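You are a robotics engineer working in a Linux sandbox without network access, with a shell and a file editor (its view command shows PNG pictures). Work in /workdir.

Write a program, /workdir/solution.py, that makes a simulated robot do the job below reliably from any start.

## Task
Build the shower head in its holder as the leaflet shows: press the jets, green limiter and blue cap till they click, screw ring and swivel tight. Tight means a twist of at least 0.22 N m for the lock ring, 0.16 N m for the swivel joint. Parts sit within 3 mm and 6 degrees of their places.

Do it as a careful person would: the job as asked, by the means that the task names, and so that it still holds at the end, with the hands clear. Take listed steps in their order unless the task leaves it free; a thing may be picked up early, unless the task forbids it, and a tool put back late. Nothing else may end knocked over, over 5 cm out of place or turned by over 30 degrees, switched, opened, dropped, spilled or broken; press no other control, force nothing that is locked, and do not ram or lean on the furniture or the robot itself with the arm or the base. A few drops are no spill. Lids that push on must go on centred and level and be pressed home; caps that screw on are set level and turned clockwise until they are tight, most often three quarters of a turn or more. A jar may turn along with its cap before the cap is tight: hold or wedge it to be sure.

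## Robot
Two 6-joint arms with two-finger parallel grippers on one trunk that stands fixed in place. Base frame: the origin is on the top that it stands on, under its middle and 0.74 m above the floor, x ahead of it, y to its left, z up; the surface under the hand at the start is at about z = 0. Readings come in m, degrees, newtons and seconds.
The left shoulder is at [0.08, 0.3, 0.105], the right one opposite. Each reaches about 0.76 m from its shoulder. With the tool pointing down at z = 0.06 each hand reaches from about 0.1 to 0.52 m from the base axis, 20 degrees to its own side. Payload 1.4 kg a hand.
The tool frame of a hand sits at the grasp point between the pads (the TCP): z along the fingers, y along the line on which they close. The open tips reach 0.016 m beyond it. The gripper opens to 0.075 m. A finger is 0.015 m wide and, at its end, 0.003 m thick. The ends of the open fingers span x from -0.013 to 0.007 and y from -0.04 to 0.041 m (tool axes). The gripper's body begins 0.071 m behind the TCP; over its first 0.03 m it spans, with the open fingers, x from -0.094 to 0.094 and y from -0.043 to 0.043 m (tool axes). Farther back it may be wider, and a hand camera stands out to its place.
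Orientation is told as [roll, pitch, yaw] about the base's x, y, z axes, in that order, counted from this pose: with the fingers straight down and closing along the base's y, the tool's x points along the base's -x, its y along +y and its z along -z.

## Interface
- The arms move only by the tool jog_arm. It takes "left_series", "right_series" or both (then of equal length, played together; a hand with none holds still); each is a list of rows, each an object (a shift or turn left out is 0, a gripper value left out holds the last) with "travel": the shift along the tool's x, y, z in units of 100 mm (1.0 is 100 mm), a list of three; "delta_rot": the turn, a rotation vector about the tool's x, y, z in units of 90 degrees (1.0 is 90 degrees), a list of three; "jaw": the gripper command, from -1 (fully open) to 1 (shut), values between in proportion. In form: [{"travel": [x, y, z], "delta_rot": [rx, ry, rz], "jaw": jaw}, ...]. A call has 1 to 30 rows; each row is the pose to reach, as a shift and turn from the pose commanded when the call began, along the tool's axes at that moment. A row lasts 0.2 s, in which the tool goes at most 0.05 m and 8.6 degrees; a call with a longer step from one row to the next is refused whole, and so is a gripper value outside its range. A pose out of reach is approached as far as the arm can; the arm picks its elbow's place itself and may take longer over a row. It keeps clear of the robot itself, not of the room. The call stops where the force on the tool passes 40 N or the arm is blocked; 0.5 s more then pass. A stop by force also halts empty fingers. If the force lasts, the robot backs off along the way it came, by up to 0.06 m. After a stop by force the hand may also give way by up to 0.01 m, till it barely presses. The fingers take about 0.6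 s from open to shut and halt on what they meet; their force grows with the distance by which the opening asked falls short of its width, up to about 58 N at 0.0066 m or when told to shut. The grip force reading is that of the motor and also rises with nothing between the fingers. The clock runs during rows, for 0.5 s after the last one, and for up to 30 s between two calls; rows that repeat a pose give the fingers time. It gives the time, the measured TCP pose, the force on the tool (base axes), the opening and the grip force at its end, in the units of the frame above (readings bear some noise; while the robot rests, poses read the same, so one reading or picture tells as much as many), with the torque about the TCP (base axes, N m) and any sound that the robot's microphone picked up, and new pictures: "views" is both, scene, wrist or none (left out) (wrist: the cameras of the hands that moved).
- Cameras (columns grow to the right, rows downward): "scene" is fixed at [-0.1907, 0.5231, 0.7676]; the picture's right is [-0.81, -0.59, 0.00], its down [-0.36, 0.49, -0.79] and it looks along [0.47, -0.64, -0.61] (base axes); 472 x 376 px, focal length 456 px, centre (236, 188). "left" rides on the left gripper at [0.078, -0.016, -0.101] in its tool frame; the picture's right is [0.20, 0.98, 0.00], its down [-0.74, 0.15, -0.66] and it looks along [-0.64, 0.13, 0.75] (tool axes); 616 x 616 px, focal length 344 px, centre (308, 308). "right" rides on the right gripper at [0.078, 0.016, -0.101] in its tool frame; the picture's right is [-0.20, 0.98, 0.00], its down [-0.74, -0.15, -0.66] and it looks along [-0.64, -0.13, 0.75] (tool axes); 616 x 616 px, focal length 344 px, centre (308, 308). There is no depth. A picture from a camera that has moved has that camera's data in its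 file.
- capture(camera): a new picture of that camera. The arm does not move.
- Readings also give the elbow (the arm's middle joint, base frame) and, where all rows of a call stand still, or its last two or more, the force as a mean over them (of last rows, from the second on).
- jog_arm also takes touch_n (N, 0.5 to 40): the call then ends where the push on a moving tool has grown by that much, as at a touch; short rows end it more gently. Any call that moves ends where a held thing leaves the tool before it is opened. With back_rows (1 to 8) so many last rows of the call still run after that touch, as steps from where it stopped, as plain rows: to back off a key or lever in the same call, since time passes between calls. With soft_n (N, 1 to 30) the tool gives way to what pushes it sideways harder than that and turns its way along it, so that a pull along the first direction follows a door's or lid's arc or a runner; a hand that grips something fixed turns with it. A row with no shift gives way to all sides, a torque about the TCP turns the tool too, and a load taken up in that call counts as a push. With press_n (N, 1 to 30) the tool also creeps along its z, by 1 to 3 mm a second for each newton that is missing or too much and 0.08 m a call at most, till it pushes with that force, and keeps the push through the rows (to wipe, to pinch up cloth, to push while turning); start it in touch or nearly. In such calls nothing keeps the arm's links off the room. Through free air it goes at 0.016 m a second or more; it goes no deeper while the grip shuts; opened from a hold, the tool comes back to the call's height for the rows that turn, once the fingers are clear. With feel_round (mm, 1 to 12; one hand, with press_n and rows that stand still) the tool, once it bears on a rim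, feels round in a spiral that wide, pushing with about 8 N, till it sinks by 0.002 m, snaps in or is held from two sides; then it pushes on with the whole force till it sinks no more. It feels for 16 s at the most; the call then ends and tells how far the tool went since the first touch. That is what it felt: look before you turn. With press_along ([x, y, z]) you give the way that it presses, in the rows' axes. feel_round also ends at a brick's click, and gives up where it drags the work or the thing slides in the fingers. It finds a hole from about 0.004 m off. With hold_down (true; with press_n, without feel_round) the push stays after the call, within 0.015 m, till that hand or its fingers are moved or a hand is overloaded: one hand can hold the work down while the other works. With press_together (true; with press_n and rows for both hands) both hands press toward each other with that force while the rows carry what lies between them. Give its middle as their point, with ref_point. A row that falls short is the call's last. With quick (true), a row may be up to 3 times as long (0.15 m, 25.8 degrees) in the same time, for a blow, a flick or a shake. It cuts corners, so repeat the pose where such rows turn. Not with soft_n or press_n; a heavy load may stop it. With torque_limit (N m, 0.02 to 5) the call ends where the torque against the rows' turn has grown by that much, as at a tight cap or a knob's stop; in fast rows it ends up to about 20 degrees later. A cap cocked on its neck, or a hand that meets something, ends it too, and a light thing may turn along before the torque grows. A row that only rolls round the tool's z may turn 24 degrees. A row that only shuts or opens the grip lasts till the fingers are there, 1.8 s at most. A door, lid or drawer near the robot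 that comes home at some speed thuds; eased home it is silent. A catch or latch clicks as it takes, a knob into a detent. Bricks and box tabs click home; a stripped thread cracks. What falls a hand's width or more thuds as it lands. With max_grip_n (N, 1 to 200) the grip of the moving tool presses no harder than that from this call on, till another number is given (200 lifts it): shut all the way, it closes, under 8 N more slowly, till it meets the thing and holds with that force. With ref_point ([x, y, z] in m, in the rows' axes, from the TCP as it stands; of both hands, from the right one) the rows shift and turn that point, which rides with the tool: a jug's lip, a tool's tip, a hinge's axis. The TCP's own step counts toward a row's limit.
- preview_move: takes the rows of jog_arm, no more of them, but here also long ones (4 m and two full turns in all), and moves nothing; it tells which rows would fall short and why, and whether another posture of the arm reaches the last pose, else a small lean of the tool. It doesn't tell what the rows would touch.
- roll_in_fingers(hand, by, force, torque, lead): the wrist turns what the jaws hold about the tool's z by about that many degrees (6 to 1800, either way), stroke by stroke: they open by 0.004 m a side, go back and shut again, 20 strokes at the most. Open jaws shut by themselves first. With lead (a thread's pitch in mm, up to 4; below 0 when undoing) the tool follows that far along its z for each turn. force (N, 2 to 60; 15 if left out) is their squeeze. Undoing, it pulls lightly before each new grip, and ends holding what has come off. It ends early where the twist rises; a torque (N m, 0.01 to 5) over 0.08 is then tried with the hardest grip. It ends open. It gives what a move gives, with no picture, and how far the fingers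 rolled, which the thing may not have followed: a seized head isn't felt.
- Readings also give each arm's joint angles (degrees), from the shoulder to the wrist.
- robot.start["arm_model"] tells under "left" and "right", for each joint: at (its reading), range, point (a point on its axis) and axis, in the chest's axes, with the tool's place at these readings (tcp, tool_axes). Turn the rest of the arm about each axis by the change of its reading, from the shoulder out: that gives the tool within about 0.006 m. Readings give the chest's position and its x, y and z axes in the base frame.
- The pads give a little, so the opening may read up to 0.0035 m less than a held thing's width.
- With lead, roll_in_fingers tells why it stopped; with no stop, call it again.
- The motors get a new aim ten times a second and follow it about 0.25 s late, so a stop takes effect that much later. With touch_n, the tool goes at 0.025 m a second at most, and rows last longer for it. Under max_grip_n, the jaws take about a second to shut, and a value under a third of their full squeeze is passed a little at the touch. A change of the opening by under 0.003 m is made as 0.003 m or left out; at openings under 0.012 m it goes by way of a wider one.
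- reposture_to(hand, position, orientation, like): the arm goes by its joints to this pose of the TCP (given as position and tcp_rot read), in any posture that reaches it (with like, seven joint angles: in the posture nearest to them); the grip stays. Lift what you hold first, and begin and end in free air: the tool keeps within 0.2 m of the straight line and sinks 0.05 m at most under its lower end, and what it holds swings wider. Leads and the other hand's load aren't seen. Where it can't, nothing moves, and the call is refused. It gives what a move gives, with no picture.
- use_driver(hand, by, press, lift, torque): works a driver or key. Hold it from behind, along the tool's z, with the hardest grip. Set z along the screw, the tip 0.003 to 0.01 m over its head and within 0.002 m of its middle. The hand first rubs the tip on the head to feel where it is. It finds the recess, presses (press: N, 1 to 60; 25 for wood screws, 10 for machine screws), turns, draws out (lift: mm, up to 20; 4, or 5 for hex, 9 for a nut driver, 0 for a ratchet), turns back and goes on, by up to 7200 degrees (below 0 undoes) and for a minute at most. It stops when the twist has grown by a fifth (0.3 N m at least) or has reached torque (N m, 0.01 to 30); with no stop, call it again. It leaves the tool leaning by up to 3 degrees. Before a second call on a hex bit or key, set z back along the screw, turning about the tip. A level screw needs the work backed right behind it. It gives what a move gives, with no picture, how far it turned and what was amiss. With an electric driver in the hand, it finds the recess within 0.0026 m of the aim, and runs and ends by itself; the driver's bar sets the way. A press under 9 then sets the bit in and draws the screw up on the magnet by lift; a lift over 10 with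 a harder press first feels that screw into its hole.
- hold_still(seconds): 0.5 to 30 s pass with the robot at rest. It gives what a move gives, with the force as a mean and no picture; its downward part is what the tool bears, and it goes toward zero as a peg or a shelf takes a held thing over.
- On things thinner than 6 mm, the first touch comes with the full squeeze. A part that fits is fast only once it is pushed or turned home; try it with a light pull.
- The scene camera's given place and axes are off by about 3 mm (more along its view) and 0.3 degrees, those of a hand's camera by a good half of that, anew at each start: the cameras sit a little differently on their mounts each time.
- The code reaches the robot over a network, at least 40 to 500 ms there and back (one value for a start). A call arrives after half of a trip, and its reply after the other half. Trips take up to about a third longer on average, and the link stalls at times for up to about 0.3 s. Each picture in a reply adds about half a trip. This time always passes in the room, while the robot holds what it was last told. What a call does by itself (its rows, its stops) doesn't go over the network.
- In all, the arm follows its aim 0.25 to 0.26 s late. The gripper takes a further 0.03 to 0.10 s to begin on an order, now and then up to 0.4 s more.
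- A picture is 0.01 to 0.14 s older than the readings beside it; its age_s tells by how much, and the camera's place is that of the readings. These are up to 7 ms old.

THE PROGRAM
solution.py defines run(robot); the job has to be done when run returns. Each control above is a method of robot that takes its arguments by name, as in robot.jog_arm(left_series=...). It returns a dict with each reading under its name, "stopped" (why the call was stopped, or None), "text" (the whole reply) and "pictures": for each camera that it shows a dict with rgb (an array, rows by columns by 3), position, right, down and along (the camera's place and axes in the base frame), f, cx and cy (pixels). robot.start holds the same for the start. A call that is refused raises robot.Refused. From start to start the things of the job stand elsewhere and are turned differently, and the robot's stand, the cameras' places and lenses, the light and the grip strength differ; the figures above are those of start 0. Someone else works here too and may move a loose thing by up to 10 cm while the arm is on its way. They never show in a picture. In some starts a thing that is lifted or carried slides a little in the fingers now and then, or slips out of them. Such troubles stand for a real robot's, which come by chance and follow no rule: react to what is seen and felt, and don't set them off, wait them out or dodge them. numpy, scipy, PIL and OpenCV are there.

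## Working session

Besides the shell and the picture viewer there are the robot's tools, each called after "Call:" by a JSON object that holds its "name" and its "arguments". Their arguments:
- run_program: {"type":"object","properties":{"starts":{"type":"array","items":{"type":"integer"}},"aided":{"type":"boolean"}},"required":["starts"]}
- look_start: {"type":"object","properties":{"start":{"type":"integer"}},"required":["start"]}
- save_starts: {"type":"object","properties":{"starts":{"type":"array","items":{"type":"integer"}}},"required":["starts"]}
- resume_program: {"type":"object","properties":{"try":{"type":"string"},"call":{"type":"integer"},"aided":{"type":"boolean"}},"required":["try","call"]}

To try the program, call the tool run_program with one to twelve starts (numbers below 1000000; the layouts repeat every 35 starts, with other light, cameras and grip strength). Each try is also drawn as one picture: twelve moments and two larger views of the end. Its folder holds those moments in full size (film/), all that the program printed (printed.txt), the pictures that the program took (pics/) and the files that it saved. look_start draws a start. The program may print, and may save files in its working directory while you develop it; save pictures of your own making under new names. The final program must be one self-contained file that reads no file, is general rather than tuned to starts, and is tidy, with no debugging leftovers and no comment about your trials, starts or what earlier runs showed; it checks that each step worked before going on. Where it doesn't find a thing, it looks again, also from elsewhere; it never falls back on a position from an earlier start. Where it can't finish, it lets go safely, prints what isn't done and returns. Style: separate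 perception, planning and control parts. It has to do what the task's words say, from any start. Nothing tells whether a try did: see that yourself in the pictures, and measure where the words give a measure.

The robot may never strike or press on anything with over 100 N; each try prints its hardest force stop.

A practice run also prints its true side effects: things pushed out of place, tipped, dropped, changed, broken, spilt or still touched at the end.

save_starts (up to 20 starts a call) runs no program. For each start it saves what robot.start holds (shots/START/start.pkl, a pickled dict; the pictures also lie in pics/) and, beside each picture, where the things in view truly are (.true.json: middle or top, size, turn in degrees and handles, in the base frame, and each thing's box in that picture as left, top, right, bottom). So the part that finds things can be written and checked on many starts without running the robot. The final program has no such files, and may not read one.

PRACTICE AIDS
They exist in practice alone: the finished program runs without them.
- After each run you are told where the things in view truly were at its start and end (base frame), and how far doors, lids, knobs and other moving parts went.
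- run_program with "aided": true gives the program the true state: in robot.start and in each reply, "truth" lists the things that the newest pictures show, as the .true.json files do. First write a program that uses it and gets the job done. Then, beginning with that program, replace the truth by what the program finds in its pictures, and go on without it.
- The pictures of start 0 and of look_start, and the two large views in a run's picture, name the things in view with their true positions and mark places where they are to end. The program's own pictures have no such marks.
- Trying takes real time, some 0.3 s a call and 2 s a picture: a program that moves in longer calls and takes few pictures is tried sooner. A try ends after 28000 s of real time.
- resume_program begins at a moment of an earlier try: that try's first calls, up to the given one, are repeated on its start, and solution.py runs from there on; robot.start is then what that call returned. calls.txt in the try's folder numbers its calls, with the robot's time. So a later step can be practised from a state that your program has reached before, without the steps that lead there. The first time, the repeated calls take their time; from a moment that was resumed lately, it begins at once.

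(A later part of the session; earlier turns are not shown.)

```bash
cd /workdir && wc -l src/*.py && cat dev/stub.sh dev/build.sh dev/sum.sh && cat src/k_job.py
```

```text
   203 src/a_geometry.py
   237 src/b_models.py
   181 src/c_vision.py
   111 src/d_calibration.py
   177 src/e_detect.py
   117 src/e_scene.py
   154 src/f_space.py
   381 src/g_plan.py
   179 src/h_arm.py
   223 src/i_hand.py
   236 src/j_fit.py
   191 src/k_job.py
  2390 total
#!/bin/bash
echo "exec(open('/workdir/dev/trace.py').read())" > /workdir/solution.py
#!/bin/bash
# final single file
cd /workdir; first=1; : > solution.py
for f in src/*.py; do [ $first = 1 ] || printf '\n\n' >> solution.py; first=0; cat $f >> solution.py; done
python3 -m py_compile solution.py && wc -l solution.py; rm -rf __pycache__
#!/bin/bash
# summary of runs with the given prefix
for d in /workdir/runs/$1*; do echo "== $(basename $d): $(tail -1 $d/calls.txt | cut -c1-40)"; grep -E "Trying|Giving|Traceback|Error|is built|!!|^cpu" $d/log.txt | cut -c1-${2:-200}; done
# =============================================================================
# Control: the whole job
# =============================================================================

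class Job:
    def __init__(self, robot):
        self.robot, self.scene, self.active = robot, Scene(), None
        self.hands = [Hand(robot, side, self.scene) for side in ("right", "left")]
        self.planner = Planner(self.scene, self.hands)
        self.to_do = list(STEPS)
        for hand in self.hands:
            hand.planner = self.planner

    def overview(self):
        return Picture(self.robot.capture(camera="scene")["pictures"]["scene"], "scene")

    def first_looks(self):
        """Pictures that can be had before anything is known, each with the hand that took it."""
        yield self.overview(), None
        yield Picture(self.robot.start["pictures"]["scene"], "scene"), None
        for swing in (20, 50, 0, 75, -25):
            for hand in self.hands:
                hand.follow([DRAWN_IN + (swing, 0, 0, 0, 0, 0)], look=True)
                yield hand.picture(), hand
            yield self.overview(), None

    def find_fixtures(self):
        scene, pictures = self.scene, []
        for picture, hand in self.first_looks():
            if scene.holder is None:
                scene.holder = find_holder(picture, scene.masks(picture))
            if not hand or (scene.holder is not None and hand.calibrate(picture) is not None):
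                pictures.append(picture)
            if scene.holder is not None:
                leaflet = find_leaflet(pictures, [scene.masks(each) for each in pictures], scene.holder)
                if leaflet is not None:
                    return scene.settle(scene.holder, leaflet)
        raise Trouble("the holder and the leaflet weren't found")

    def get_ready(self):
        for hand in self.hands:
            hand.draw_in()
        self.find_fixtures()
        for hand in self.hands:
            hand.parking = self.planner.parking(hand)
        self.hands.sort(key=lambda hand: length(self.scene.holder[:3, 3] - hand.linkage.root) - 0.03 * hand.linkage.sign)
        for hand in self.hands:
            self.use(hand).get_bearings()
        if not self.planner.able:
            raise Trouble("neither hand sees the holder")
        self.search(lambda: not self.unfound(), None, 10)

    def use(self, hand):
        """Clears the way for a hand."""
        for other in self.hands:
            if other is not hand:
                other.park()
        self.active = hand
        return hand

    def unfound(self):
        kinds = [step.kind for step in self.to_do]
        return [kind for kind in KINDS if len(self.scene.of_kind(kind)) < kinds.count(kind)]

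    def search(self, found, around, views):
        """Looks at those parts of the bench that haven't been seen, first near a place, till found() holds."""
        scene = self.scene
        weights = np.exp(-np.linalg.norm(scene.cells - scene.holder[:3, 3], axis=1) ** 2 / (2 * 0.22 ** 2))
        if around is not None:
            weights += 30 * np.exp(-np.linalg.norm((scene.cells - around)[:, :2], axis=1) ** 2 / (2 * 0.075 ** 2))
        weights *= self.planner.space(STAND_BALLS).distances(scene.cells + UP * 0.005)[1:].min(0) > 0
        for count in range(views):
            if not found() and count % 4 == 1:
                scene.update(self.overview(), self.planner.robot_balls())
            if found():
                break
            wanted = weights.reshape(scene.unseen.shape) * (scene.unseen + 0.02)
            hand, joints = self.planner.search_view(wanted, self.active)
            if hand:
                self.use(hand).opening = OPEN
                hand.travel(joints)
                hand.look()
        return found()

    def plan(self, step, may_relay):
        """A grasp for a part of the step's kind, and the rest in which to set it down first, if it has to be."""
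        things = sorted(self.scene.of_kind(step.kind), key=lambda thing: -thing.merit)
        grasps = [self.planner.direct_grasp(hand, thing, step) for thing in things for hand in self.planner.able]
        best = max(filter(None, grasps), key=lambda grasp: grasp.ease + 4 * (grasp.arm is self.active), default=None)
        if best and (best.ease > 35 or not may_relay):
            return best, None
        for thing in things:
            relay = self.planner.relay(thing, step, 11 if may_relay else 30)
            if relay and not (best and relay[0].ease - tilt_cost(relay[0].hold.tilt) + 18 < best.ease):
                return relay
        return best, None

    def drag_nearer(self, kind):
        for thing in sorted(self.scene.of_kind(kind), key=lambda thing: -thing.merit):
            haul = self.planner.haul(thing)
            if haul:
                return self.use(haul.arm).drag(haul)
            self.scene.forget(thing)
        raise Trouble(f"no {kind.name} lies where it can be taken")

    def fetch(self, step):
        """Gives a hand that holds a part for the step."""
        relays = 0
        for _ in range(12):
            if not self.search(lambda: self.scene.of_kind(step.kind), None, 14):
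                raise Trouble(f"no {step.kind.name} was found")
            grasp, rest = self.plan(step, relays == 0)
            if grasp is None:
                self.drag_nearer(step.kind)
            elif self.use(grasp.arm).take(grasp):
                if rest is None:
                    return grasp.arm
                self.set_down(grasp.arm, rest, step)
                relays += 1
        raise Trouble(f"the {step.kind.name} couldn't be brought to hand")

    def set_down(self, hand, rest, step):
        """Leaves what a hand holds on the bench: in this rest and handy for the step if it can, else anyhow."""
        rests = [rest, *(other for other in step.kind.releases + step.kind.rests[2:] if other is not rest)]
        for _ in range(4):
            poses = (self.planner.set_down(hand, hand.held[0], hand.load, rest, step, handy)
                     for handy in (True, False) for rest in rests)
            pose = next((pose for pose in poses if pose is not None), None)
            if pose is None:
                break
            hand.travel_over(pose @ inverse(hand.load.pose), 0.035)
            hand.watch_load(hand.look())
            gaps = self.planner.router(hand, hand.width, hand.load).gaps(hand.joints_for(pose @ inverse(hand.load.pose)))
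            if gaps[1] > 4 * MM:
                return hand.put_down(pose)
        raise Trouble(f"no spot was found for the {step.kind.name}")

    def free_hands(self, step):
        """Brings the hands back to free air, empty."""
        for hand in self.hands:
            if hand.pose[2, 3] < 0.2:
                hand.rise(UP * HOVER)
            if hand.load:
                self.set_down(hand, step.kind.releases[0], step)

    def carry_out(self, step):
        """Takes a part, puts it in and makes it fast, looking after each of these and mending what went wrong."""
        fitting = trouble = None
        for _ in range(12):
            try:
                if trouble:
                    fitting = None if fitting and fitting.hand.load and not fitting.left else fitting
                    self.free_hands(step)
                if fitting and self.use(fitting.hand) and fitting.in_place():
                    if fitting.fast:
                        return
                    fitting.secure()
                else:
                    if fitting or isinstance(trouble, Missing):
                        self.scene.unseen[:] = True
                        near = trouble.thing.place if isinstance(trouble, Missing) else fitting.part.place
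                        fitting = None
                        self.search(lambda: step.kind not in self.unfound(), near, 8)
                    fitting = Fitting(self.fetch(step), step)
                    fitting.put_in()
                trouble = None
            except Trouble as new_trouble:
                trouble = new_trouble
                self.scene.upset.add(step.kind)
                print(f"Trying again: {trouble}.")
        raise trouble or Trouble(f"the {step.kind.name} doesn't get fast in its place")

    def build(self):
        self.get_ready()
        while self.to_do:
            self.carry_out(self.to_do[0])
            self.to_do.pop(0)

    def finish(self):
        for hand in self.hands:
            hand.park()


def run(robot):
    job = Job(robot)
    try:
        job.build()
        print("The shower head is built.")
    except Trouble as trouble:
        print(f"Giving up: {trouble}. Not done: {', '.join(step.kind.name for step in job.to_do)}.")
    job.finish()
```

```bash
cd /workdir && cat src/i_hand.py src/h_arm.py
```

```text
# =============================================================================
# Control: looking, taking and setting down
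# =============================================================================

def squared_up(held, kind):
    """A part's pose in the tool's frame once the closing pads have centred it."""
    if abs(held[1, 2]) > 0.7:
        return shift(-Y * carry(held, kind.middle)[1]) @ held
    band = UP * carry(inverse(held), 0.012 * UP)[2]
    held = turning(held[:3, 2], held[:3, 2] * (1, 0, 1), carry(held, band)) @ held
    held = shift(-Y * carry(held, band)[1]) @ held
    return held if kind.square else held @ about(UP, bearing(held[1, :2]) - 90)


class Hand(Arm):
    """An arm that looks about, finds its way and handles parts."""

    def __init__(self, robot, side, scene):
        super().__init__(robot, side)
        self.scene, self.planner = scene, None

    @property
    def held(self):
        """What the hand holds, with its pose in the world."""
        return [Thing(self.load.kind, self.pose @ self.load.pose)] if self.load else []

    def screens(self):
        return self.scene.screens() + [(thing.kind.body, thing.pose) for thing in self.held]

    def draw_in(self):
        """From the starting pose to above the arm's own stand."""
        self.follow([self.joints - (0, 42, 0, 0, 0, 0)])
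        self.take_aim()
        self.follow([DRAWN_IN])

    def calibrate(self, picture):
        """Learns from the holder if the picture shows it; gives its pose as seen from here, or None."""
        holder = self.scene.holder
        screens = self.screens()[1:] if self.scene.leaflet is not None else []
        match = locate(picture, HOLDER, holder, picture.doubt(holder) + spread(0.7, 0.2), screens)
        if match.quality < 0.55 or match.count < (60 if len(self.calibration.views) > 3 else 150):
            return None
        self.calibration.learn(picture.joints, match, holder)
        return picture.pose @ match.pose

    def survey(self, picture):
        self.scene.update(picture, self.planner.in_the_way(self, self.joints), self.held)

    def look(self):
        picture = self.picture()
        self.calibrate(picture)
        self.survey(picture)
        return picture

    def travel(self, joints, look=True):
        """Goes to a joint goal; where it is stopped, it comes back and takes more care from then on."""
        route = np.array([self.joints, *self.planner.route(self, joints)])
        try:
            self.follow(route[1:], look=look)
        except Blocked:
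            self.planner.caution = min(self.planner.caution + 0.01, 0.03)
            to_stops = Router.span(route, self.joints)
            leg = np.argmin(to_stops[:-1] + to_stops[1:] - Router.span(route[:-1], route[1:]))
            self.follow(route[leg::-1])
            raise

    def travel_over(self, tool, height=HOVER):
        self.travel(self.joints_for(shift(way_up(self.linkage, tool, height)) @ tool))

    def lift(self, look=False):
        """Leaves the bench."""
        self.rise(way_up(self.linkage, self.pose), look)

    def park(self):
        if np.abs(self.joints - self.parking).max() > 3:
            self.travel(self.parking, look=False)

    def get_bearings(self):
        """Calibrates the arm by looking at the holder from all sides."""
        pictures, middle = [], self.scene.holder[:3, 3] + UP * 0.02
        far = max(0.0, length(middle - self.linkage.root) - 0.5)
        for yaw, lean, distance in ((0, 25, 0.33), (-60, 10, 0.28), (-30, 35, 0.25), (30, 0, 0.26), (70, 25, 0.27),
                                    (-20, 0, 0.3), (40, 35, 0.3), (0, 15, 0.22)):
            router = self.planner.router(self, OPEN)
            joints = self.planner.view(router, middle, distance + far, yaw, lean, (0.08, 0.045, 0.03))
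            if joints is not None and len(self.calibration.views) < 5:
                self.travel(joints)
                pictures.append(self.picture())
                self.calibrate(pictures[-1])
        for picture in pictures:
            self.scene.refine_leaflet(picture)
        for picture in pictures:
            self.scene.update(picture, self.planner.in_the_way(self, picture.joints))

    def rise(self, way, look=False):
        """Goes straight along a way, as far as the arm can."""
        for share in (1, 0.7, 0.45, 0.2):
            pose = shift(way * share) @ self.pose
            if self.linkage.room(self.calibration.solve(pose)) > 0.5:
                return self.move_straight(pose, look)

    def look_again_at(self, planned):
        """Gives a part as it is seen now, and the picture."""
        planned.merit *= 0.3
        picture = self.look()
        near = [thing for thing in self.scene.of_kind(planned.kind) if length(thing.place - planned.place) < 0.04]
        if not near:
            raise Missing(planned, "has been moved")
        return min(near, key=lambda thing: length(thing.place - planned.place)), picture

    def hover_over(self, grasp):
        """Goes over a part and looks; gives the part as now seen if it still lies as the grasp expects."""
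        planned, self.opening = grasp.thing, opened(grasp.hold.width)
        self.travel_over(grasp.tool)
        thing, picture = self.look_again_at(planned)
        turned = angle_between(thing.pose[:3, 2], planned.pose[:3, 2])
        router = self.planner.router(self, self.opening, without=thing)
        free = self.planner.ease(router, grasp.tool, 0) > -math.inf
        return (thing, picture) if free and length(thing.place - planned.place) < 0.008 and turned < 10 else (None, None)

    def close_on(self, grasp, thing, picture):
        """Goes down over a part, following it by eye, and shuts the fingers on it."""
        kind, planned = thing.kind, grasp.thing
        estimate = Estimate(kind.body, thing.pose, on_bench(thing.pose, 1.5, 4) + picture.doubt(thing.pose))

        def tool_pose():
            estimate.refine(picture, self.scene.screens())
            if estimate.match.count > 15 and estimate.match.quality < (0.25 if kind.chrome else 0.35):
                self.scene.forget(thing)
                raise Missing(thing, "isn't where it was seen")
            lying = abs(planned.pose[2, 2]) < 0.9
            yaw = bearing(estimate.pose[:, 2]) - bearing(planned.pose[:, 2]) if lying else 0
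            return stance(carry(estimate.pose, kind.middle), yaw) @ shift(-planned.place) @ grasp.tool

        self.move_straight(shift(way_up(self.linkage, grasp.tool, 0.016)) @ tool_pose(), look=True)
        picture = self.picture()
        goal = tool_pose()
        for _ in range(2):
            self.approach(goal)
            picture = self.picture()
            goal = tool_pose()
            if length((goal - self.pose)[:3, 3]) < 1.8 * MM:
                break
        self.scene.forget(thing)
        held = squared_up(inverse(self.pose) @ estimate.pose, kind)
        self.shut_on(Load(kind, held, grasp.hold.width), 4 * MM if thing.upright else 7 * MM)

    def shut_on(self, load, tolerance=4 * MM):
        """Shuts the fingers and checks by their opening that they hold the load; the pads give a little."""
        self.grip(0)
        if abs(self.width + 1.5 * MM - load.width) > tolerance:
            self.grip(opened(load.width))
            raise Missing(Thing(load.kind, self.pose @ load.pose), "wasn't gripped as planned")
        self.load = load._replace(width=max(load.width, self.width + 1.5 * MM))

    def watch_load(self, picture):
        """Measures how the part sits between the pads, along which it may have slid and turned."""
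        kind, held, tool = self.load.kind, self.load.pose, self.pose
        screens, pads = self.scene.screens(), (0, 0, 0.011)

        def fitted(pose, millimetres, degrees):
            in_pads = np.kron(np.eye(2), pose[:3, :3])
            doubt = in_pads.T @ spread((millimetres, 0.4, millimetres), (0.7, degrees, 1.5)) @ in_pads
            return locate(picture, kind.body, tool @ pose, doubt, screens)

        match = fitted(held, 0.9, 1)
        slid = max((fitted(about(Y, turn, pads) @ held, 2.5, 5) for turn in (0, -9, 9)), key=lambda each: each.quality)
        match = slid if slid.quality > match.quality + 0.1 else match
        if match.quality > 0.3:
            self.load = self.load._replace(pose=self.calibration.mount @ match.pose)

    def take(self, grasp):
        """Takes a part and lifts it; False if it doesn't lie as the grasp expects."""
        try:
            thing, picture = self.hover_over(grasp)
            if not thing:
                return False
            self.close_on(grasp, thing, picture)
        except Trouble:
            self.planner.failures.append(grasp)
            raise
        self.lift(look=True)
        self.watch_load(self.picture())
        return True

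    def let_go(self):
        self.relax()
        load, self.load = self.load, None
        self.grip(opened(load.width))

    def put_down(self, pose):
        """Lowers the held part onto the bench till it stands, and leaves it."""
        kind = self.load.kind
        for depth in np.arange(2.5, 14, 2.5) * MM:
            goal = shift(-UP * depth) @ pose @ inverse(self.load.pose)
            self.glide_down(goal, depth + 0.008)
            if (self.pose - goal)[2, 3] > 1.5 * MM:
                break
        placed = kind.settled(self.held[0].pose)
        self.let_go()
        self.scene.loose.append(Thing(kind, placed, 10))
        self.lift(look=True)
        self.look()

    def drag(self, haul):
        """Presses the shut fingertips on a part's top and draws it along the bench."""
        planned, self.opening = haul.thing, 0.0
        self.travel_over(haul.tool)
        thing, _ = self.look_again_at(planned)
        if length(thing.place - planned.place) > 0.012:
            return
        self.planner.failures.append(haul)
        tool = shift((thing.place - planned.place) * (1, 1, 0)) @ haul.tool
        self.move_straight(shift(way_up(self.linkage, tool, 0.012)) @ tool)
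        self.approach(shift(UP * 3 * MM) @ tool)
        path = [shift(haul.way * share - UP * 2 * MM) @ tool for share in np.r_[0, 0, 0:1:20j]]
        aims = self.aims_for([self.joints_for(pose) for pose in path])
        self.send([self.pushing(aim, carry(pose, TIPS), -3 * UP) for aim, pose in zip(aims, path)])
        thing.pose, thing.merit = shift(haul.way) @ thing.pose, 1.0
        self.relax()
        self.lift()
        self.scene.unseen[:] = True
        self.look()
# =============================================================================
# Control: one arm
# =============================================================================

# What a hand holds, with its pose in the tool's frame and its width between the pads.
Load = namedtuple("Load", "kind pose width")


class Arm:
    """Moves an arm by its true pose, making up for the friction and play of its joints."""

    PLAY = np.array([0.17, 0.05, 0.03, 0.04, 0.07, 0.05])
    LAG = np.array([0.27, 0.52, 0.44, 0.42, 0.42, 0.38])
    STIFFNESS = np.array([80.0, 80, 80, 10, 10, 10])

    def __init__(self, robot, side):
        self.robot, self.side, self.linkage = robot, side, Linkage(side)
        self.opening, self.load, self.sounds, self.parking = OPEN, None, [], DRAWN_IN
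        told = pose_from_reading(robot.start[f"{side}_position"], robot.start[f"{side}_tcp_rot"])
        self.aim, self.adrift = self.linkage.solve(told), False
        self.note(robot.start)
        picture = Picture(robot.start["pictures"][side], side)
        self.calibration = Calibration(self.linkage, measure_mount(side, picture, self.width, inverse(told) @ picture.told))

    def note(self, reply):
        side, self.reply = self.side, reply
        reading = self.linkage.solve(pose_from_reading(reply[f"{side}_position"], reply[f"{side}_tcp_rot"]))
        stretched = reading is None or reading[2] < 45
        self.reading = np.delete(reply[f"{side}_joint angles"], 2) if stretched else reading
        self.joints = self.reading - self.PLAY * np.clip((self.aim - self.reading) / (0.55 * self.LAG), -1, 1)
        self.width, self.torque = reply[f"{side}_width"], np.array(reply[f"{side}_torque"])
        self.sounds += re.findall(r"heard: (.*)", reply.get("text") or "")

    def call(self, control, **arguments):
        try:
            return getattr(self.robot, control)(**arguments)
        except self.robot.Refused as refusal:
            raise Blocked(f"the robot refused a move ({refusal})") from None

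    @property
    def pose(self):
        return self.calibration.pose(self.joints)

    def balls(self, joints):
        return true_balls(self.calibration, joints, hand_balls(self.side, self.width, self.load))

    def picture(self):
        """What the hand's camera shows now."""
        if self.side not in (self.reply.get("pictures") or {}):
            self.reply = {**self.reply, "pictures": self.call("capture", camera=self.side)["pictures"]}
        return HandPicture(self.reply["pictures"][self.side], self.calibration, self.joints, self.width)

    def field_of_view(self, width):
        """A picture that serves only to tell what the camera can see past fingers opened so far."""
        return HandPicture(self.robot.start["pictures"][self.side], self.calibration, self.joints, width)

    def send(self, aims, look=False, **options):
        """Plays joint aims as rows; True if all of them ran."""
        aims = self.paced(aims, 0.045)
        for first in range(0, len(aims), 30):
            batch, back = aims[first:first + 30], inverse(self.linkage.pose(self.aim))
            steps = [untwist(back @ self.linkage.pose(aim)) for aim in batch]
            rows = [{"travel": (step[:3] * 10).tolist(), "delta_rot": (step[3:] * 2 / math.pi).tolist(),
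                     "jaw": 1 - 2 * self.opening / OPEN} for step in steps]
            views = "wrist" if look and first + 30 >= len(aims) else "none"
            reply = self.call("jog_arm", **{f"{self.side}_series": rows}, views=views, **options)
            self.aim = batch[-1]
            self.note(reply)
            short, reset = "out of reach" in reply["text"], "commanded pose is now the measured one" in reply["text"]
            if short or reset or reply["stopped"]:
                self.aim, self.adrift = self.reading, not reset
            self.check_load()
            if short:
                raise Blocked(f"the robot keeps the {self.side} arm from where it was sent")
            if reset or reply["stopped"]:
                return False
        return True

    def check_load(self):
        if self.load and self.width < 0.008:
            load, self.load = self.load, None
            raise Missing(Thing(load.kind, self.pose @ load.pose), "slipped out of the fingers")

    def take_aim(self):
        """Makes the robot's aim known exactly; the hand must be in free air."""
        aim = np.clip(self.reading, Linkage.LOW + 0.5, Linkage.HIGH - 0.5)
        position, orientation = reading_from_pose(self.linkage.pose(aim))
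        with contextlib.suppress(Blocked):
            reply = self.call("reposture_to", hand=self.side, position=position, orientation=orientation)
            self.aim, self.adrift = aim, False
            self.note(reply)

    def trailing(self, joints):
        """How far each joint stays behind its aim; the shoulder's friction grows with the reach."""
        return self.LAG + self.PLAY + (0, self.linkage.wrist_reach(joints) - 0.27, 0, 0, 0, 0)

    def aims_for(self, goals):
        """Aims that lead each joint's goal by what it trails when it moves that way."""
        aims, aim, at = [], self.aim, self.joints
        for goal in goals:
            moving = np.abs(goal - at) > 0.06
            lead = np.sign(goal - at) * self.trailing(goal)
            aim, at = np.where(moving, goal + lead, aim), np.where(moving, goal, at)
            aims.append(np.clip(aim, Linkage.LOW + 0.2, Linkage.HIGH - 0.2))
        return aims

    def paced(self, aims, stride):
        """The aims with others between them, so that no row is longer than the stride or turns too far."""
        rows = []
        for one, other in zip([self.aim, *aims], aims):
            count = 1
            while True:
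                stops = np.linspace(one, other, count + 1)
                poses = [self.linkage.pose(stop) for stop in stops]
                steps = [untwist(inverse(a) @ b) for a, b in zip(poses, poses[1:])]
                excess = max(max(length(step[:3]) / stride, length(step[3:]) / 0.14) for step in steps)
                if excess <= 1:
                    break
                count = max(count + 1, int(count * excess))
            rows += list(stops[1:])
        return rows

    def follow(self, goals, stride=0.03, look=False):
        """Passes through joint goals in free air."""
        rows = self.paced(self.aims_for(goals), stride)
        if not self.send(rows + rows[-1:] * int(look), look):
            raise Blocked(f"the {self.side} arm was stopped on its way")
        if self.adrift:
            self.take_aim()

    def joints_for(self, pose):
        joints = self.calibration.solve(pose)
        if self.linkage.room(joints) < -0.5:
            raise Trouble(f"a pose is out of the {self.side} arm's reach")
        return joints

    def move_straight(self, pose, look=False):
        start = self.pose
        step = untwist(inverse(start) @ pose)
        count = 1 + int(max(length(step[:3]) / 0.008, length(step[3:]) / 0.1))
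        self.follow([self.joints_for(between(start, pose, (index + 1) / count)) for index in range(count)], look=look)

    def glide_down(self, pose, rise):
        """Comes down to a pose after a short run-up, so that each joint arrives from one side only."""
        goals = [self.joints_for(shift(UP * height) @ pose) for height in np.linspace(rise, 0, 2 + round(rise / 0.003))]
        way = np.where(goals[-1] >= goals[0], 1, -1)
        lead = way * self.trailing(goals[0])
        run_up = [goals[0] - lead - way * 0.25] * 2 + [goals[0] + share * lead for share in (0, 0.6, 1)]
        self.send(run_up + [goal + lead for goal in goals])

    def sink(self, depth):
        """Goes on downward from where a glide has ended."""
        self.send([self.aim + self.joints_for(shift(-UP * depth) @ self.pose) - self.joints_for(self.pose)] * 2)

    def approach(self, pose, rise=0.006):
        """Brings the fingertips down to where this pose has them, without going too deep."""
        offset = UP * 1.5 * MM
        self.glide_down(shift(offset) @ pose, rise)
        for count in range(8):
            miss = carry(self.pose, TIPS) - carry(pose, TIPS)
            if length(miss[:2]) > (1 + count / 5) * MM or miss[2] < -0.8 * MM:
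                offset = offset - 0.7 * np.clip(miss - UP * MM, -3 * MM, 3 * MM)
                self.glide_down(shift(offset) @ pose, rise)
            elif miss[2] > 0.9 * MM:
                self.sink(min(0.85 * miss[2], 3 * MM))
            else:
                break

    def pushing(self, aim, point, force):
        """The aim that adds a force at a point to this one."""
        jacobian = self.linkage.jacobian(aim + self.calibration.errors(aim), carry(inverse(self.calibration.stand), point))
        return aim + np.degrees(force @ jacobian[:3] / self.STIFFNESS)

    def relax(self):
        self.send([self.reading] * 2)

    def grip(self, opening):
        self.opening = opening
        self.send([self.aim] * 2)
```

```bash
cd /workdir && cat src/g_plan.py
```

```text
# =============================================================================
# Planning: views, grasps and places to set things down
# =============================================================================

OPEN = 0.075
HOVER = 0.05
TIPS = np.array([0, 0, 0.0163])
DRAWN_IN = np.array([0.0, -38, 104, 84, 90, 0])
RAISED = np.array([0.0, -20, 50, 75, 90, 0])

# A way to hold a part: its pose in the tool's frame, its width between the pads, and its tilt to the fingers.
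Hold = namedtuple("Hold", "pose width tilt")
# A way to take a part: with which hold, at which pose of the tool, and how easy that is.
Grasp = namedtuple("Grasp", "arm thing hold tool ease")
# A way to drag a part: the pose of the tool with its shut fingertips on the part's top, and the shift to give it.
Haul = namedtuple("Haul", "arm thing tool way ease")
# A way to put a part in: its yaw, how far it can be turned clockwise from there, and how easy that is.
Entry = namedtuple("Entry", "yaw stroke ease")


def side_hold(height, width, tilt, depth):
    """The axis of a part crosses the pads at this height and depth, tilted about the closing line."""
    return Hold(inverse(shift(UP * height) @ hand_turn(0, tilt) @ shift((0, 0, -depth))), width, tilt)


def holding(kind, tilt, depth=10 * MM):
    """The hold by which a part is put in."""
    angle = math.radians(tilt)
    height = kind.tip_height + (6 * abs(math.cos(angle)) + 5.5 * abs(math.sin(angle))) * MM
    return side_hold(height, kind.grip_width, tilt, depth)


def holds_between(kind, one, other):
    """The holds with which a part can be taken from one resting pose and left in another."""
    holds = [holding(kind, tilt) for tilt in (*range(-48, 41, 8), *range(44, 65, 4))]
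    if max(tilt_of(one), tilt_of(other)) > 20:
        holds, depths = [], (10 * MM, 13.5 * MM)
        for tilt, depth in itertools.product(range(-156, 157, 6), depths):
            holds += [holding(kind, tilt, depth)] * (abs(tilt) < 110)
            holds += [side_hold(kind.waist[1] * MM, 2 * kind.waist[0] * MM, tilt, depth)] * (abs(tilt) > 70)
        for tilt, depth, end in itertools.product(range(-45, 46, 15), depths, (90, -90)):
            endwise = about(Y, tilt) @ about(X, end) @ about(UP, 90) @ shift(-kind.middle)
            holds.append(Hold(shift(UP * depth) @ endwise, kind.height, tilt))
    return [hold for hold in holds if clears_bench(one, hold) and clears_bench(other, hold)]


def clears_bench(pose, hold):
    balls = hand_balls("right", hold.width, None)
    return any((carry(tool, balls[:, :3])[:, 2] - balls[:, 3]).min() > 1.6 * MM for tool in tool_poses(pose, hold)[:2])


def pressing(kind, tilt):
    """The shut fingertips just over a part's top, told as a hold."""
    corner = -math.copysign(min(abs(tilt), 5), tilt) * MM
    tool = shift(UP * (kind.height + 4 * MM)) @ hand_turn(0, tilt) @ shift((corner, 0, -TIPS[2]))
    return Hold(inverse(tool), 0, tilt)


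def tilt_cost(tilt):
    return abs(tilt - 5) / 8 + (tilt / 14) ** 2


def opened(width):
    return min(OPEN, width + 0.016)


def way_up(linkage, tool, height=HOVER):
    """The shift from a tool pose at the bench to above it; a stretched arm draws back as well."""
    out = (tool[:3, 3] - linkage.root) * (1, 1, 0)
    return height * (UP - 0.4 * unit(out) * (length(out) > 0.62))


def spins(pose):
    """The pose turned about the part's own axis in all the ways that keep its y axis level."""
    if abs(pose[2, 2]) > 0.99:
        return [pose @ about(UP, spin) for spin in range(0, 360, 12)]
    level = math.degrees(math.atan2(pose[2, 1], pose[2, 0]))
    return [pose @ about(UP, level + spin) for spin in (0, 180)]


def tool_poses(pose, hold):
    """The poses in which a tool that points down well enough has a resting part in this hold."""
    back = inverse(hold.pose)
    return [tool for tool in (spun @ back for spun in spins(pose)) if tool[2, 2] < -0.55 and abs(tool[2, 1]) < 0.1]


class Planner:
    TILTS = (10, 0, 20, -10, 30, -20, 38, -30, 45)

    def __init__(self, scene, arms):
        self.scene, self.arms, self.failures, self.caution = scene, arms, [], 0.0
        self.random, self.builders = np.random.default_rng(0), (None, {})

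    @property
    def able(self):
        """The arms that are calibrated."""
        return [arm for arm in self.arms if len(arm.calibration.views) > 1]

    def robot_balls(self, arm=None):
        """The balls of the robot, but for those of the given arm."""
        return np.vstack([STAND_BALLS, *(balls for other in self.arms if other is not arm
                                         for balls in other.balls(other.joints))])

    def in_the_way(self, arm, joints):
        """The balls of the robot that may show in the pictures of an arm's camera."""
        return np.vstack([self.robot_balls(arm), *arm.balls(joints)[1:]])

    def space(self, balls, without=None):
        loose = [(thing.kind.hull, thing.pose) for thing in self.scene.loose if thing is not without]
        return Space(self.scene.fixtures() + loose, balls)

    def router(self, arm, widths, load=None, without=None):
        """A router for an arm; the other one is parked before this one moves, and gets a wide berth."""
        other = next(each for each in self.arms if each is not arm)
        balls = [balls + (0, 0, 0, berth) for balls, berth in zip(other.balls(other.parking), (0.04, 0.04, -0.004))]
        barred = np.vstack([BARRED_BALLS, arm_balls(other.linkage, other.parking, PALM_BALLS * MM)[2]])
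        return Router(arm.calibration, self.space(np.vstack([STAND_BALLS, *balls]), without), barred, widths, load)

    def route(self, arm, goal):
        """Joint positions that lead an arm to a goal, well over the bench and as clear of things as can be."""
        router = self.router(arm, max(arm.width, arm.opening), arm.load)
        margins = np.array([0.06, 0.022 if len(arm.calibration.views) > 2 else 0.045, 0.006])
        for share in (1, 0.7, 0.4):
            route = router.route(arm.joints, goal, (margins + (0, self.caution, self.caution / 2)) * share)
            if route:
                return route
        raise Trouble(f"there is no free route for the {arm.side} arm")

    # ---- views

    def view(self, router, point, distance, yaw, lean, gaps=(0.07, 0.04, 0.015)):
        """Joints from which the camera looks at a point past the fingers, near a wished yaw and lean; or None."""
        calibration, linkage = router.calibration, router.calibration.linkage
        back = shift(-calibration.mount[:3, 3] - distance * unit((-0.36, -0.05 * linkage.sign, 1)))
        wishes = sorted(itertools.product(range(-100, 101, 20), range(-20, 61, 10)),
                        key=lambda wish: abs(wish[0] - yaw) / 3 + abs(wish[1] - lean))
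        for yaw, lean in wishes:
            joints = calibration.solve(shift(point) @ hand_turn(bearing(point - linkage.root) + yaw, lean) @ back)
            if linkage.room(joints) > 3 and (router.gaps(joints) > gaps).all():
                return joints
        return None

    def search_view(self, wanted, favoured):
        """The arm and the joints that show most of the wanted cells of the bench."""
        best = 0.0, None, None
        aims = self.scene.cells[self.random.choice(wanted.size, 14, p=wanted.ravel() / wanted.sum())]
        for arm in self.able:
            router, frame_of_view = self.router(arm, OPEN), arm.field_of_view(OPEN)
            for point in aims:
                joints = self.view(router, point, self.random.uniform(0.26, 0.4), self.random.uniform(-70, 70), 10)
                if joints is not None:
                    camera, balls = arm.calibration.camera(joints), self.in_the_way(arm, joints)
                    gain = wanted[self.scene.cells_shown(frame_of_view, camera, balls)].sum()
                    best = max(best, (gain if arm is favoured else 0.4 * gain, arm, joints), key=lambda entry: entry[0])
        return best[1:]

    def vantage(self, arm, tool, body, pose, shunned=()):
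        """Joints near a tool pose from which the camera shows a body well, past what the hand holds; or None."""
        router, picture = self.router(arm, arm.width, arm.load), arm.field_of_view(arm.width)
        screens = [screen for screen in self.scene.screens() if screen[0] is not body and not (
            screen[0] is HOLDER and body in (PLATE, STEM))]
        best, highest = None, 0.0
        for aside, rise in ((0, 0), (0, 0.03), (0.03, 0), (0.055, 0.01), (0.08, 0.025), (0.11, 0.05)):
            for out in spokes(np.arange(8 if aside else 1) * math.tau / 8):
                moved = shift(aside * out + rise * UP) @ tool
                joints = arm.calibration.solve(moved)
                if arm.linkage.room(joints) < 2 or (router.gaps(joints) < (0.015, 0.008, 0.004)).any() or any(
                        router.span(joints, other) < 0.03 for other in shunned):
                    continue
                back = inverse(arm.calibration.camera(joints))
                held = [(arm.load.kind.body, moved @ arm.load.pose)] if arm.load else []
                count = Trace(picture, body, back @ pose, [(screen, back @ at) for screen, at in screens + held]).count
                score = math.sqrt(count) * (1 - 2.5 * (aside + rise))
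                if score > highest:
                    best, highest = joints, score
        return best

    def parking(self, arm):
        router = self.router(arm, OPEN)
        choices = [RAISED + (swing, 0, 0, 0, 0, 0) for swing in (-15, 0, -30, 15, 30)]
        return max(choices, key=lambda joints: min(*router.gaps(joints)[1:], 0.03))

    # ---- grasps

    @staticmethod
    def ease(router, tool, least_gap, way=None):
        """How easy a tool pose is for an arm, with the way up from it; -inf if it can't be had."""
        calibration = router.calibration
        way = way_up(calibration.linkage, tool) if way is None else way
        joints = [calibration.solve(shift(rise) @ tool) for rise in (0 * way, 0.01 * unit(way), way)]
        room = min(map(calibration.linkage.room, joints))
        if room < 1.5:
            return -math.inf
        gaps = np.array([router.gaps(each) for each in joints])
        if (gaps.min(0) < (1.5 * MM, least_gap, 0)).any():
            return -math.inf
        clearance = np.minimum((gaps[1, 0], gaps[1:, 1].min(), gaps[:, 2].min() - 0.01), (0.018, 0.014, 0)) @ (0.5, 1, 1)
        strain = abs(joints[0][5]) / 30 + abs(joints[0][4] - 90) / 15 + 14 * calibration.linkage.wrist_reach(joints[0]) ** 2
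        return clearance / MM + min(room, 10) / 2 - strain

    @staticmethod
    def blindness(router, tool, point, rise):
        """What it costs if something stands between the camera and a point, at a tool pose or over it."""
        eye = (tool @ router.calibration.mount)[:3, 3]
        sight = np.vstack([np.linspace(eye + UP * up, point + UP * up / 4, 14)[:-3] for up in (0, rise)])
        return 10 * (router.space.distances(sight)[1:].min() < 4 * MM)

    def grasps(self, arm, thing, holds, former=None):
        """The ways for an arm to take a part with these holds, easiest first. former is where it is till then."""
        routers = {width: self.router(arm, (width, opened(width)), without=former or thing)
                   for width in {hold.width for hold in holds}}
        found = []
        for hold in holds:
            router = routers[hold.width]
            for tool in tool_poses(thing.pose, hold):
                ease = self.ease(router, tool, 2 * MM)
                if ease > -math.inf:
                    ease -= self.blindness(router, tool, thing.place, HOVER) + self.mistrust(arm, tool)
                    exact = hold._replace(pose=inverse(tool) @ thing.pose) if thing.kind.square else hold
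                    found.append(Grasp(arm, thing, exact, tool, ease))
        return sorted(found, key=lambda grasp: -grasp.ease)

    def mistrust(self, arm, tool):
        """What it costs that grasps like this one have come to nothing."""
        steps = [untwist(inverse(grasp.tool) @ tool) for grasp in self.failures if grasp.arm is arm]
        return sum(7 for step in steps if length(step[:3]) < 0.02 and length(step[3:]) < 0.4)

    def hover_height(self, step):
        """How high a part's foot is held over its place before it goes in."""
        tops = [part.pose[2, 3] + part.kind.height for part in self.scene.built]
        return (step.mouth if step.spot.any() else max([94 * MM, *tops])) + 0.022

    def entry(self, arm, step, held, router=None, rise=None):
        """The easiest way to put a held part in from so high, or None."""
        router = router or self.router(arm, (step.kind.grip_width, opened(step.kind.grip_width)))
        spot, rise = carry(self.scene.holder, step.spot) + UP * step.home, rise or self.hover_height(step) - step.home
        yaws = bearing(self.scene.holder[:, 0]) + np.arange(0, 360, 90 if step.kind.square else 10)
        tools = [stance(spot, yaw) @ inverse(held) for yaw in yaws]
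        eases = np.array([self.ease(router, tool, 0.3 * MM, UP * rise) for tool in tools])
        if step.spot.any():
            eases -= [self.blindness(router, tool, spot + step.kind.middle, rise) for tool in tools]
        entries = []
        for count in range(3, 13) if step.fixing == "screw" else (0,):
            worst = np.min([np.roll(eases, back) for back in range(count + 1)], axis=0)
            entries.append(Entry(yaws[worst.argmax()], count * 10, worst.max() + count * 0.8))
        best = max(entries, key=lambda entry: entry.ease)
        return best if best.ease > -math.inf else None

    def builder(self, step, favoured):
        """The arm that is to put a part in: the favoured one, unless the other has it much easier."""
        if self.builders[0] is not step:
            eases = {}
            for arm, tilt in itertools.product(self.able, self.TILTS):
                entry = self.entry(arm, step, holding(step.kind, tilt).pose)
                eases[arm] = max(eases.get(arm, -math.inf), entry.ease - tilt_cost(tilt) if entry else -math.inf)
            self.builders = step, eases
        return max(self.able, key=lambda arm: self.builders[1][arm] + 4 * (arm is favoured))

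    def direct_grasp(self, arm, thing, step):
        """The best grasp with which the arm can both take the part and put it in, or None."""
        if not thing.upright:
            return None
        kind, found = thing.kind, []
        router = self.router(arm, (kind.grip_width, opened(kind.grip_width)), without=thing)
        for tilt in self.TILTS:
            for grasp in self.grasps(arm, thing, [holding(kind, tilt)])[:6 if kind.square else 1]:
                entry = self.entry(arm, step, grasp.hold.pose, router)
                if entry:
                    found.append(grasp._replace(ease=grasp.ease + entry.ease - tilt_cost(tilt)))
        return max(found, key=lambda grasp: grasp.ease, default=None)

    def best_hold(self, arm, step, way):
        """The best hold of a sort (holding or pressing) on a part that is in its place, and the entry for it."""
        holds = [way(step.kind, tilt) for tilt in self.TILTS]
        router = self.router(arm, holds[0].width and opened(holds[0].width))
        found = [(hold, self.entry(arm, step, hold.pose, router, 0.035)) for hold in holds]
        found = [(hold, entry) for hold, entry in found if entry]
        if not found:
            raise Trouble(f"the {step.kind.name} can't be reached in its place")
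        return max(found, key=lambda each: each[1].ease - tilt_cost(each[0].tilt))

    # ---- setting down

    def room_at(self, spots, thing):
        """How far these spots of the bench are from everything but one part."""
        space, points = self.space(STAND_BALLS, thing), spots.reshape(-1, 3) * (1, 1, 0) + UP * 0.008
        to_stand = (np.linalg.norm(points[:, None] - space.balls[:, :3], axis=2) - space.balls[:, 3]).min(1)
        return np.minimum(space.distances(points)[1:].min(0), to_stand).reshape(spots.shape[:-1])

    def free_spots(self, thing, builder):
        """Spots of the bench with room for a part, the handiest for the building arm first."""
        spots = self.scene.cells.reshape(*self.scene.unseen.shape, 3)[::2, ::2].reshape(-1, 3)
        room = self.room_at(spots, thing) - max(thing.kind.radius, thing.kind.height / 2)
        reach = np.linalg.norm((spots - builder.linkage.root)[:, :2], axis=1)
        cost = np.abs(reach - 0.3) + 0.25 * np.linalg.norm(spots - thing.place, axis=1) - 4 * np.minimum(room, 0.07)
        usable = (room > 0.015) & self.scene.over_bench(spots, 0.1) & (reach > 0.17) & (reach < 0.56)
        return spots[usable][np.argsort(cost[usable])]

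    def handy(self, builder, step, thing, former):
        """Whether the building arm gets on easily with a part that rests so: puts it in, or stands it up."""
        kind = thing.kind
        if thing.upright:
            return any(self.grasps(builder, thing, [hold], former) and self.entry(builder, step, hold.pose)
                       for hold in (holding(kind, tilt) for tilt in self.TILTS))
        grasps = self.grasps(builder, thing, holds_between(kind, thing.pose, kind.releases[1]), former)
        return bool(grasps) and grasps[0].ease > 16

    def set_down(self, arm, thing, hold, rest, step, handy=True):
        """A resting pose in which the arm can leave a part that it holds so, if need be handy for its step; or None."""
        builder = self.builder(step, arm)
        router, tried = self.router(arm, (hold.width, opened(hold.width)), without=thing), 0
        kind, lying, back = thing.kind, abs(rest[2, 2]) < 0.99, inverse(hold.pose)
        for spot in self.free_spots(thing, builder)[:300]:
            poses = [stance(spot, yaw) @ spun for yaw in range(0, 360, 20) for spun in (spins(rest) if lying else [rest])]
            eases = np.array([self.ease(router, pose @ back, 8 * MM) if (pose @ back)[2, 2] < 0
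                              else -math.inf for pose in poses])
            order = [index for index in np.argsort(-eases) if eases[index] > -math.inf]
            for index in order if tilt_of(rest) > 20 or kind.square else order[:1]:
                if not handy or self.handy(builder, step, Thing(kind, kind.settled(poses[index])), thing):
                    return poses[index]
            tried += bool(order)
            if tried > 6:
                break
        return None

    def relay(self, thing, step, bonus):
        """A grasp and a resting pose that bring a part nearer to being put in, or None.
        Standing it up is worth the bonus in ease."""
        choices = []
        for rest, arm in itertools.product(thing.kind.releases[:1 if thing.upright else None], self.able):
            grasps = self.grasps(arm, thing, holds_between(thing.kind, thing.pose, rest))
            lean = tilt_of(rest) - tilt_of(thing.kind.settled(rest))
            extra = bonus * (tilt_of(rest) < 20) + 2 * (arm is self.builder(step, arm)) - lean / 4
            scores = [grasp.ease - angle_between(grasp.tool[:3, 2], -UP) / 12 + extra for grasp in grasps]
            choices += sorted(zip(scores, grasps, itertools.repeat(rest)), key=lambda choice: -choice[0])[:4]
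        for _, grasp, rest in sorted(choices, key=lambda choice: -choice[0]):
            if self.set_down(grasp.arm, thing, grasp.hold, rest, step) is not None:
                return grasp, rest
        return None

    # ---- dragging

    def ways_to_drag(self, thing):
        """Straight lines of shifts from a part, and what each gains in room or reach; nothing where it is blocked."""
        ways = spokes(np.arange(24) * math.tau / 24)[:, None] * np.arange(0, 0.16, 0.015)[:, None]
        spots, cloud = thing.place * (1, 1, 0) + ways, carry(thing.pose, thing.kind.cloud)
        outline = cloud[(cloud @ spokes(np.arange(12) * math.tau / 12).T).argmax(0)]
        outline = np.vstack([outline, (outline + np.roll(outline, 1, 0)) / 2])
        room = self.room_at(ways[:, :, None] + outline, thing).min(2)
        clear = np.logical_and.accumulate(room > min(room[0, 0] - 1 * MM, 3 * MM), axis=1)
        strain = np.min([np.abs(np.linalg.norm(spots - arm.linkage.root, axis=2) - 0.38) for arm in self.able], axis=0)
        worth = 0.3 * np.minimum(room, 0.05) - np.maximum(strain, 0.2) - 0.03 * np.linalg.norm(ways, axis=2)
        return ways, np.where(clear & self.scene.over_bench(spots, 0.05), worth - worth[0, 0], 0)

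    def touches(self, arm, router, point):
        """The easiest poses that have the shut fingertips on a point, one for each way to turn the hand."""
        for yaw, roll in itertools.product((0, -20, 20, -50, 50), (90, -90, 0)):
            found = []
            for lean in range(0, 76, 5):
                turn = hand_turn(bearing(point - arm.linkage.root) + yaw, lean) @ about(UP, roll)
                tips = carry(turn, corners(6, 2.8, TIPS[2] / MM) * MM)
                tool = shift(point - tips[tips[:, 2] < tips[:, 2].min() + 1 * MM].mean(0)) @ turn
                found.append((self.ease(router, tool, 3 * MM) - lean / 6 - self.mistrust(arm, tool), tool))
            yield from (each for each in sorted(found, key=lambda each: -each[0])[:2] if each[0] > -math.inf)

    def haul(self, thing):
        """The best way to drag a part that no hand can take, or None. A slim one is pressed behind its middle."""
        kind, (ways, gains), found = thing.kind, self.ways_to_drag(thing), []
        top = thing.place * (1, 1, 0) + UP * carry(thing.pose, kind.cloud)[:, 2].max()
        behind = kind.grip_width / 4 * (thing.upright and kind.radius < kind.height)
        for arm in self.able:
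            router = self.router(arm, 0.0, without=thing)
            for ease, tool in sorted(self.touches(arm, router, top), key=lambda each: -each[0])[:6]:
                for line_of_ways, line_of_gains in zip(ways, gains):
                    start = shift(-unit(line_of_ways[1]) * behind) @ tool
                    for way, gain in zip(line_of_ways[:line_of_gains.argmax() + 1], line_of_gains):
                        if self.ease(router, shift(way) @ start, 1 * MM) == -math.inf:
                            break
                        if gain > 4 * MM:
                            found.append(Haul(arm, thing, start, way, ease + 200 * gain))
        return max(found, key=lambda haul: haul.ease, default=None)
```

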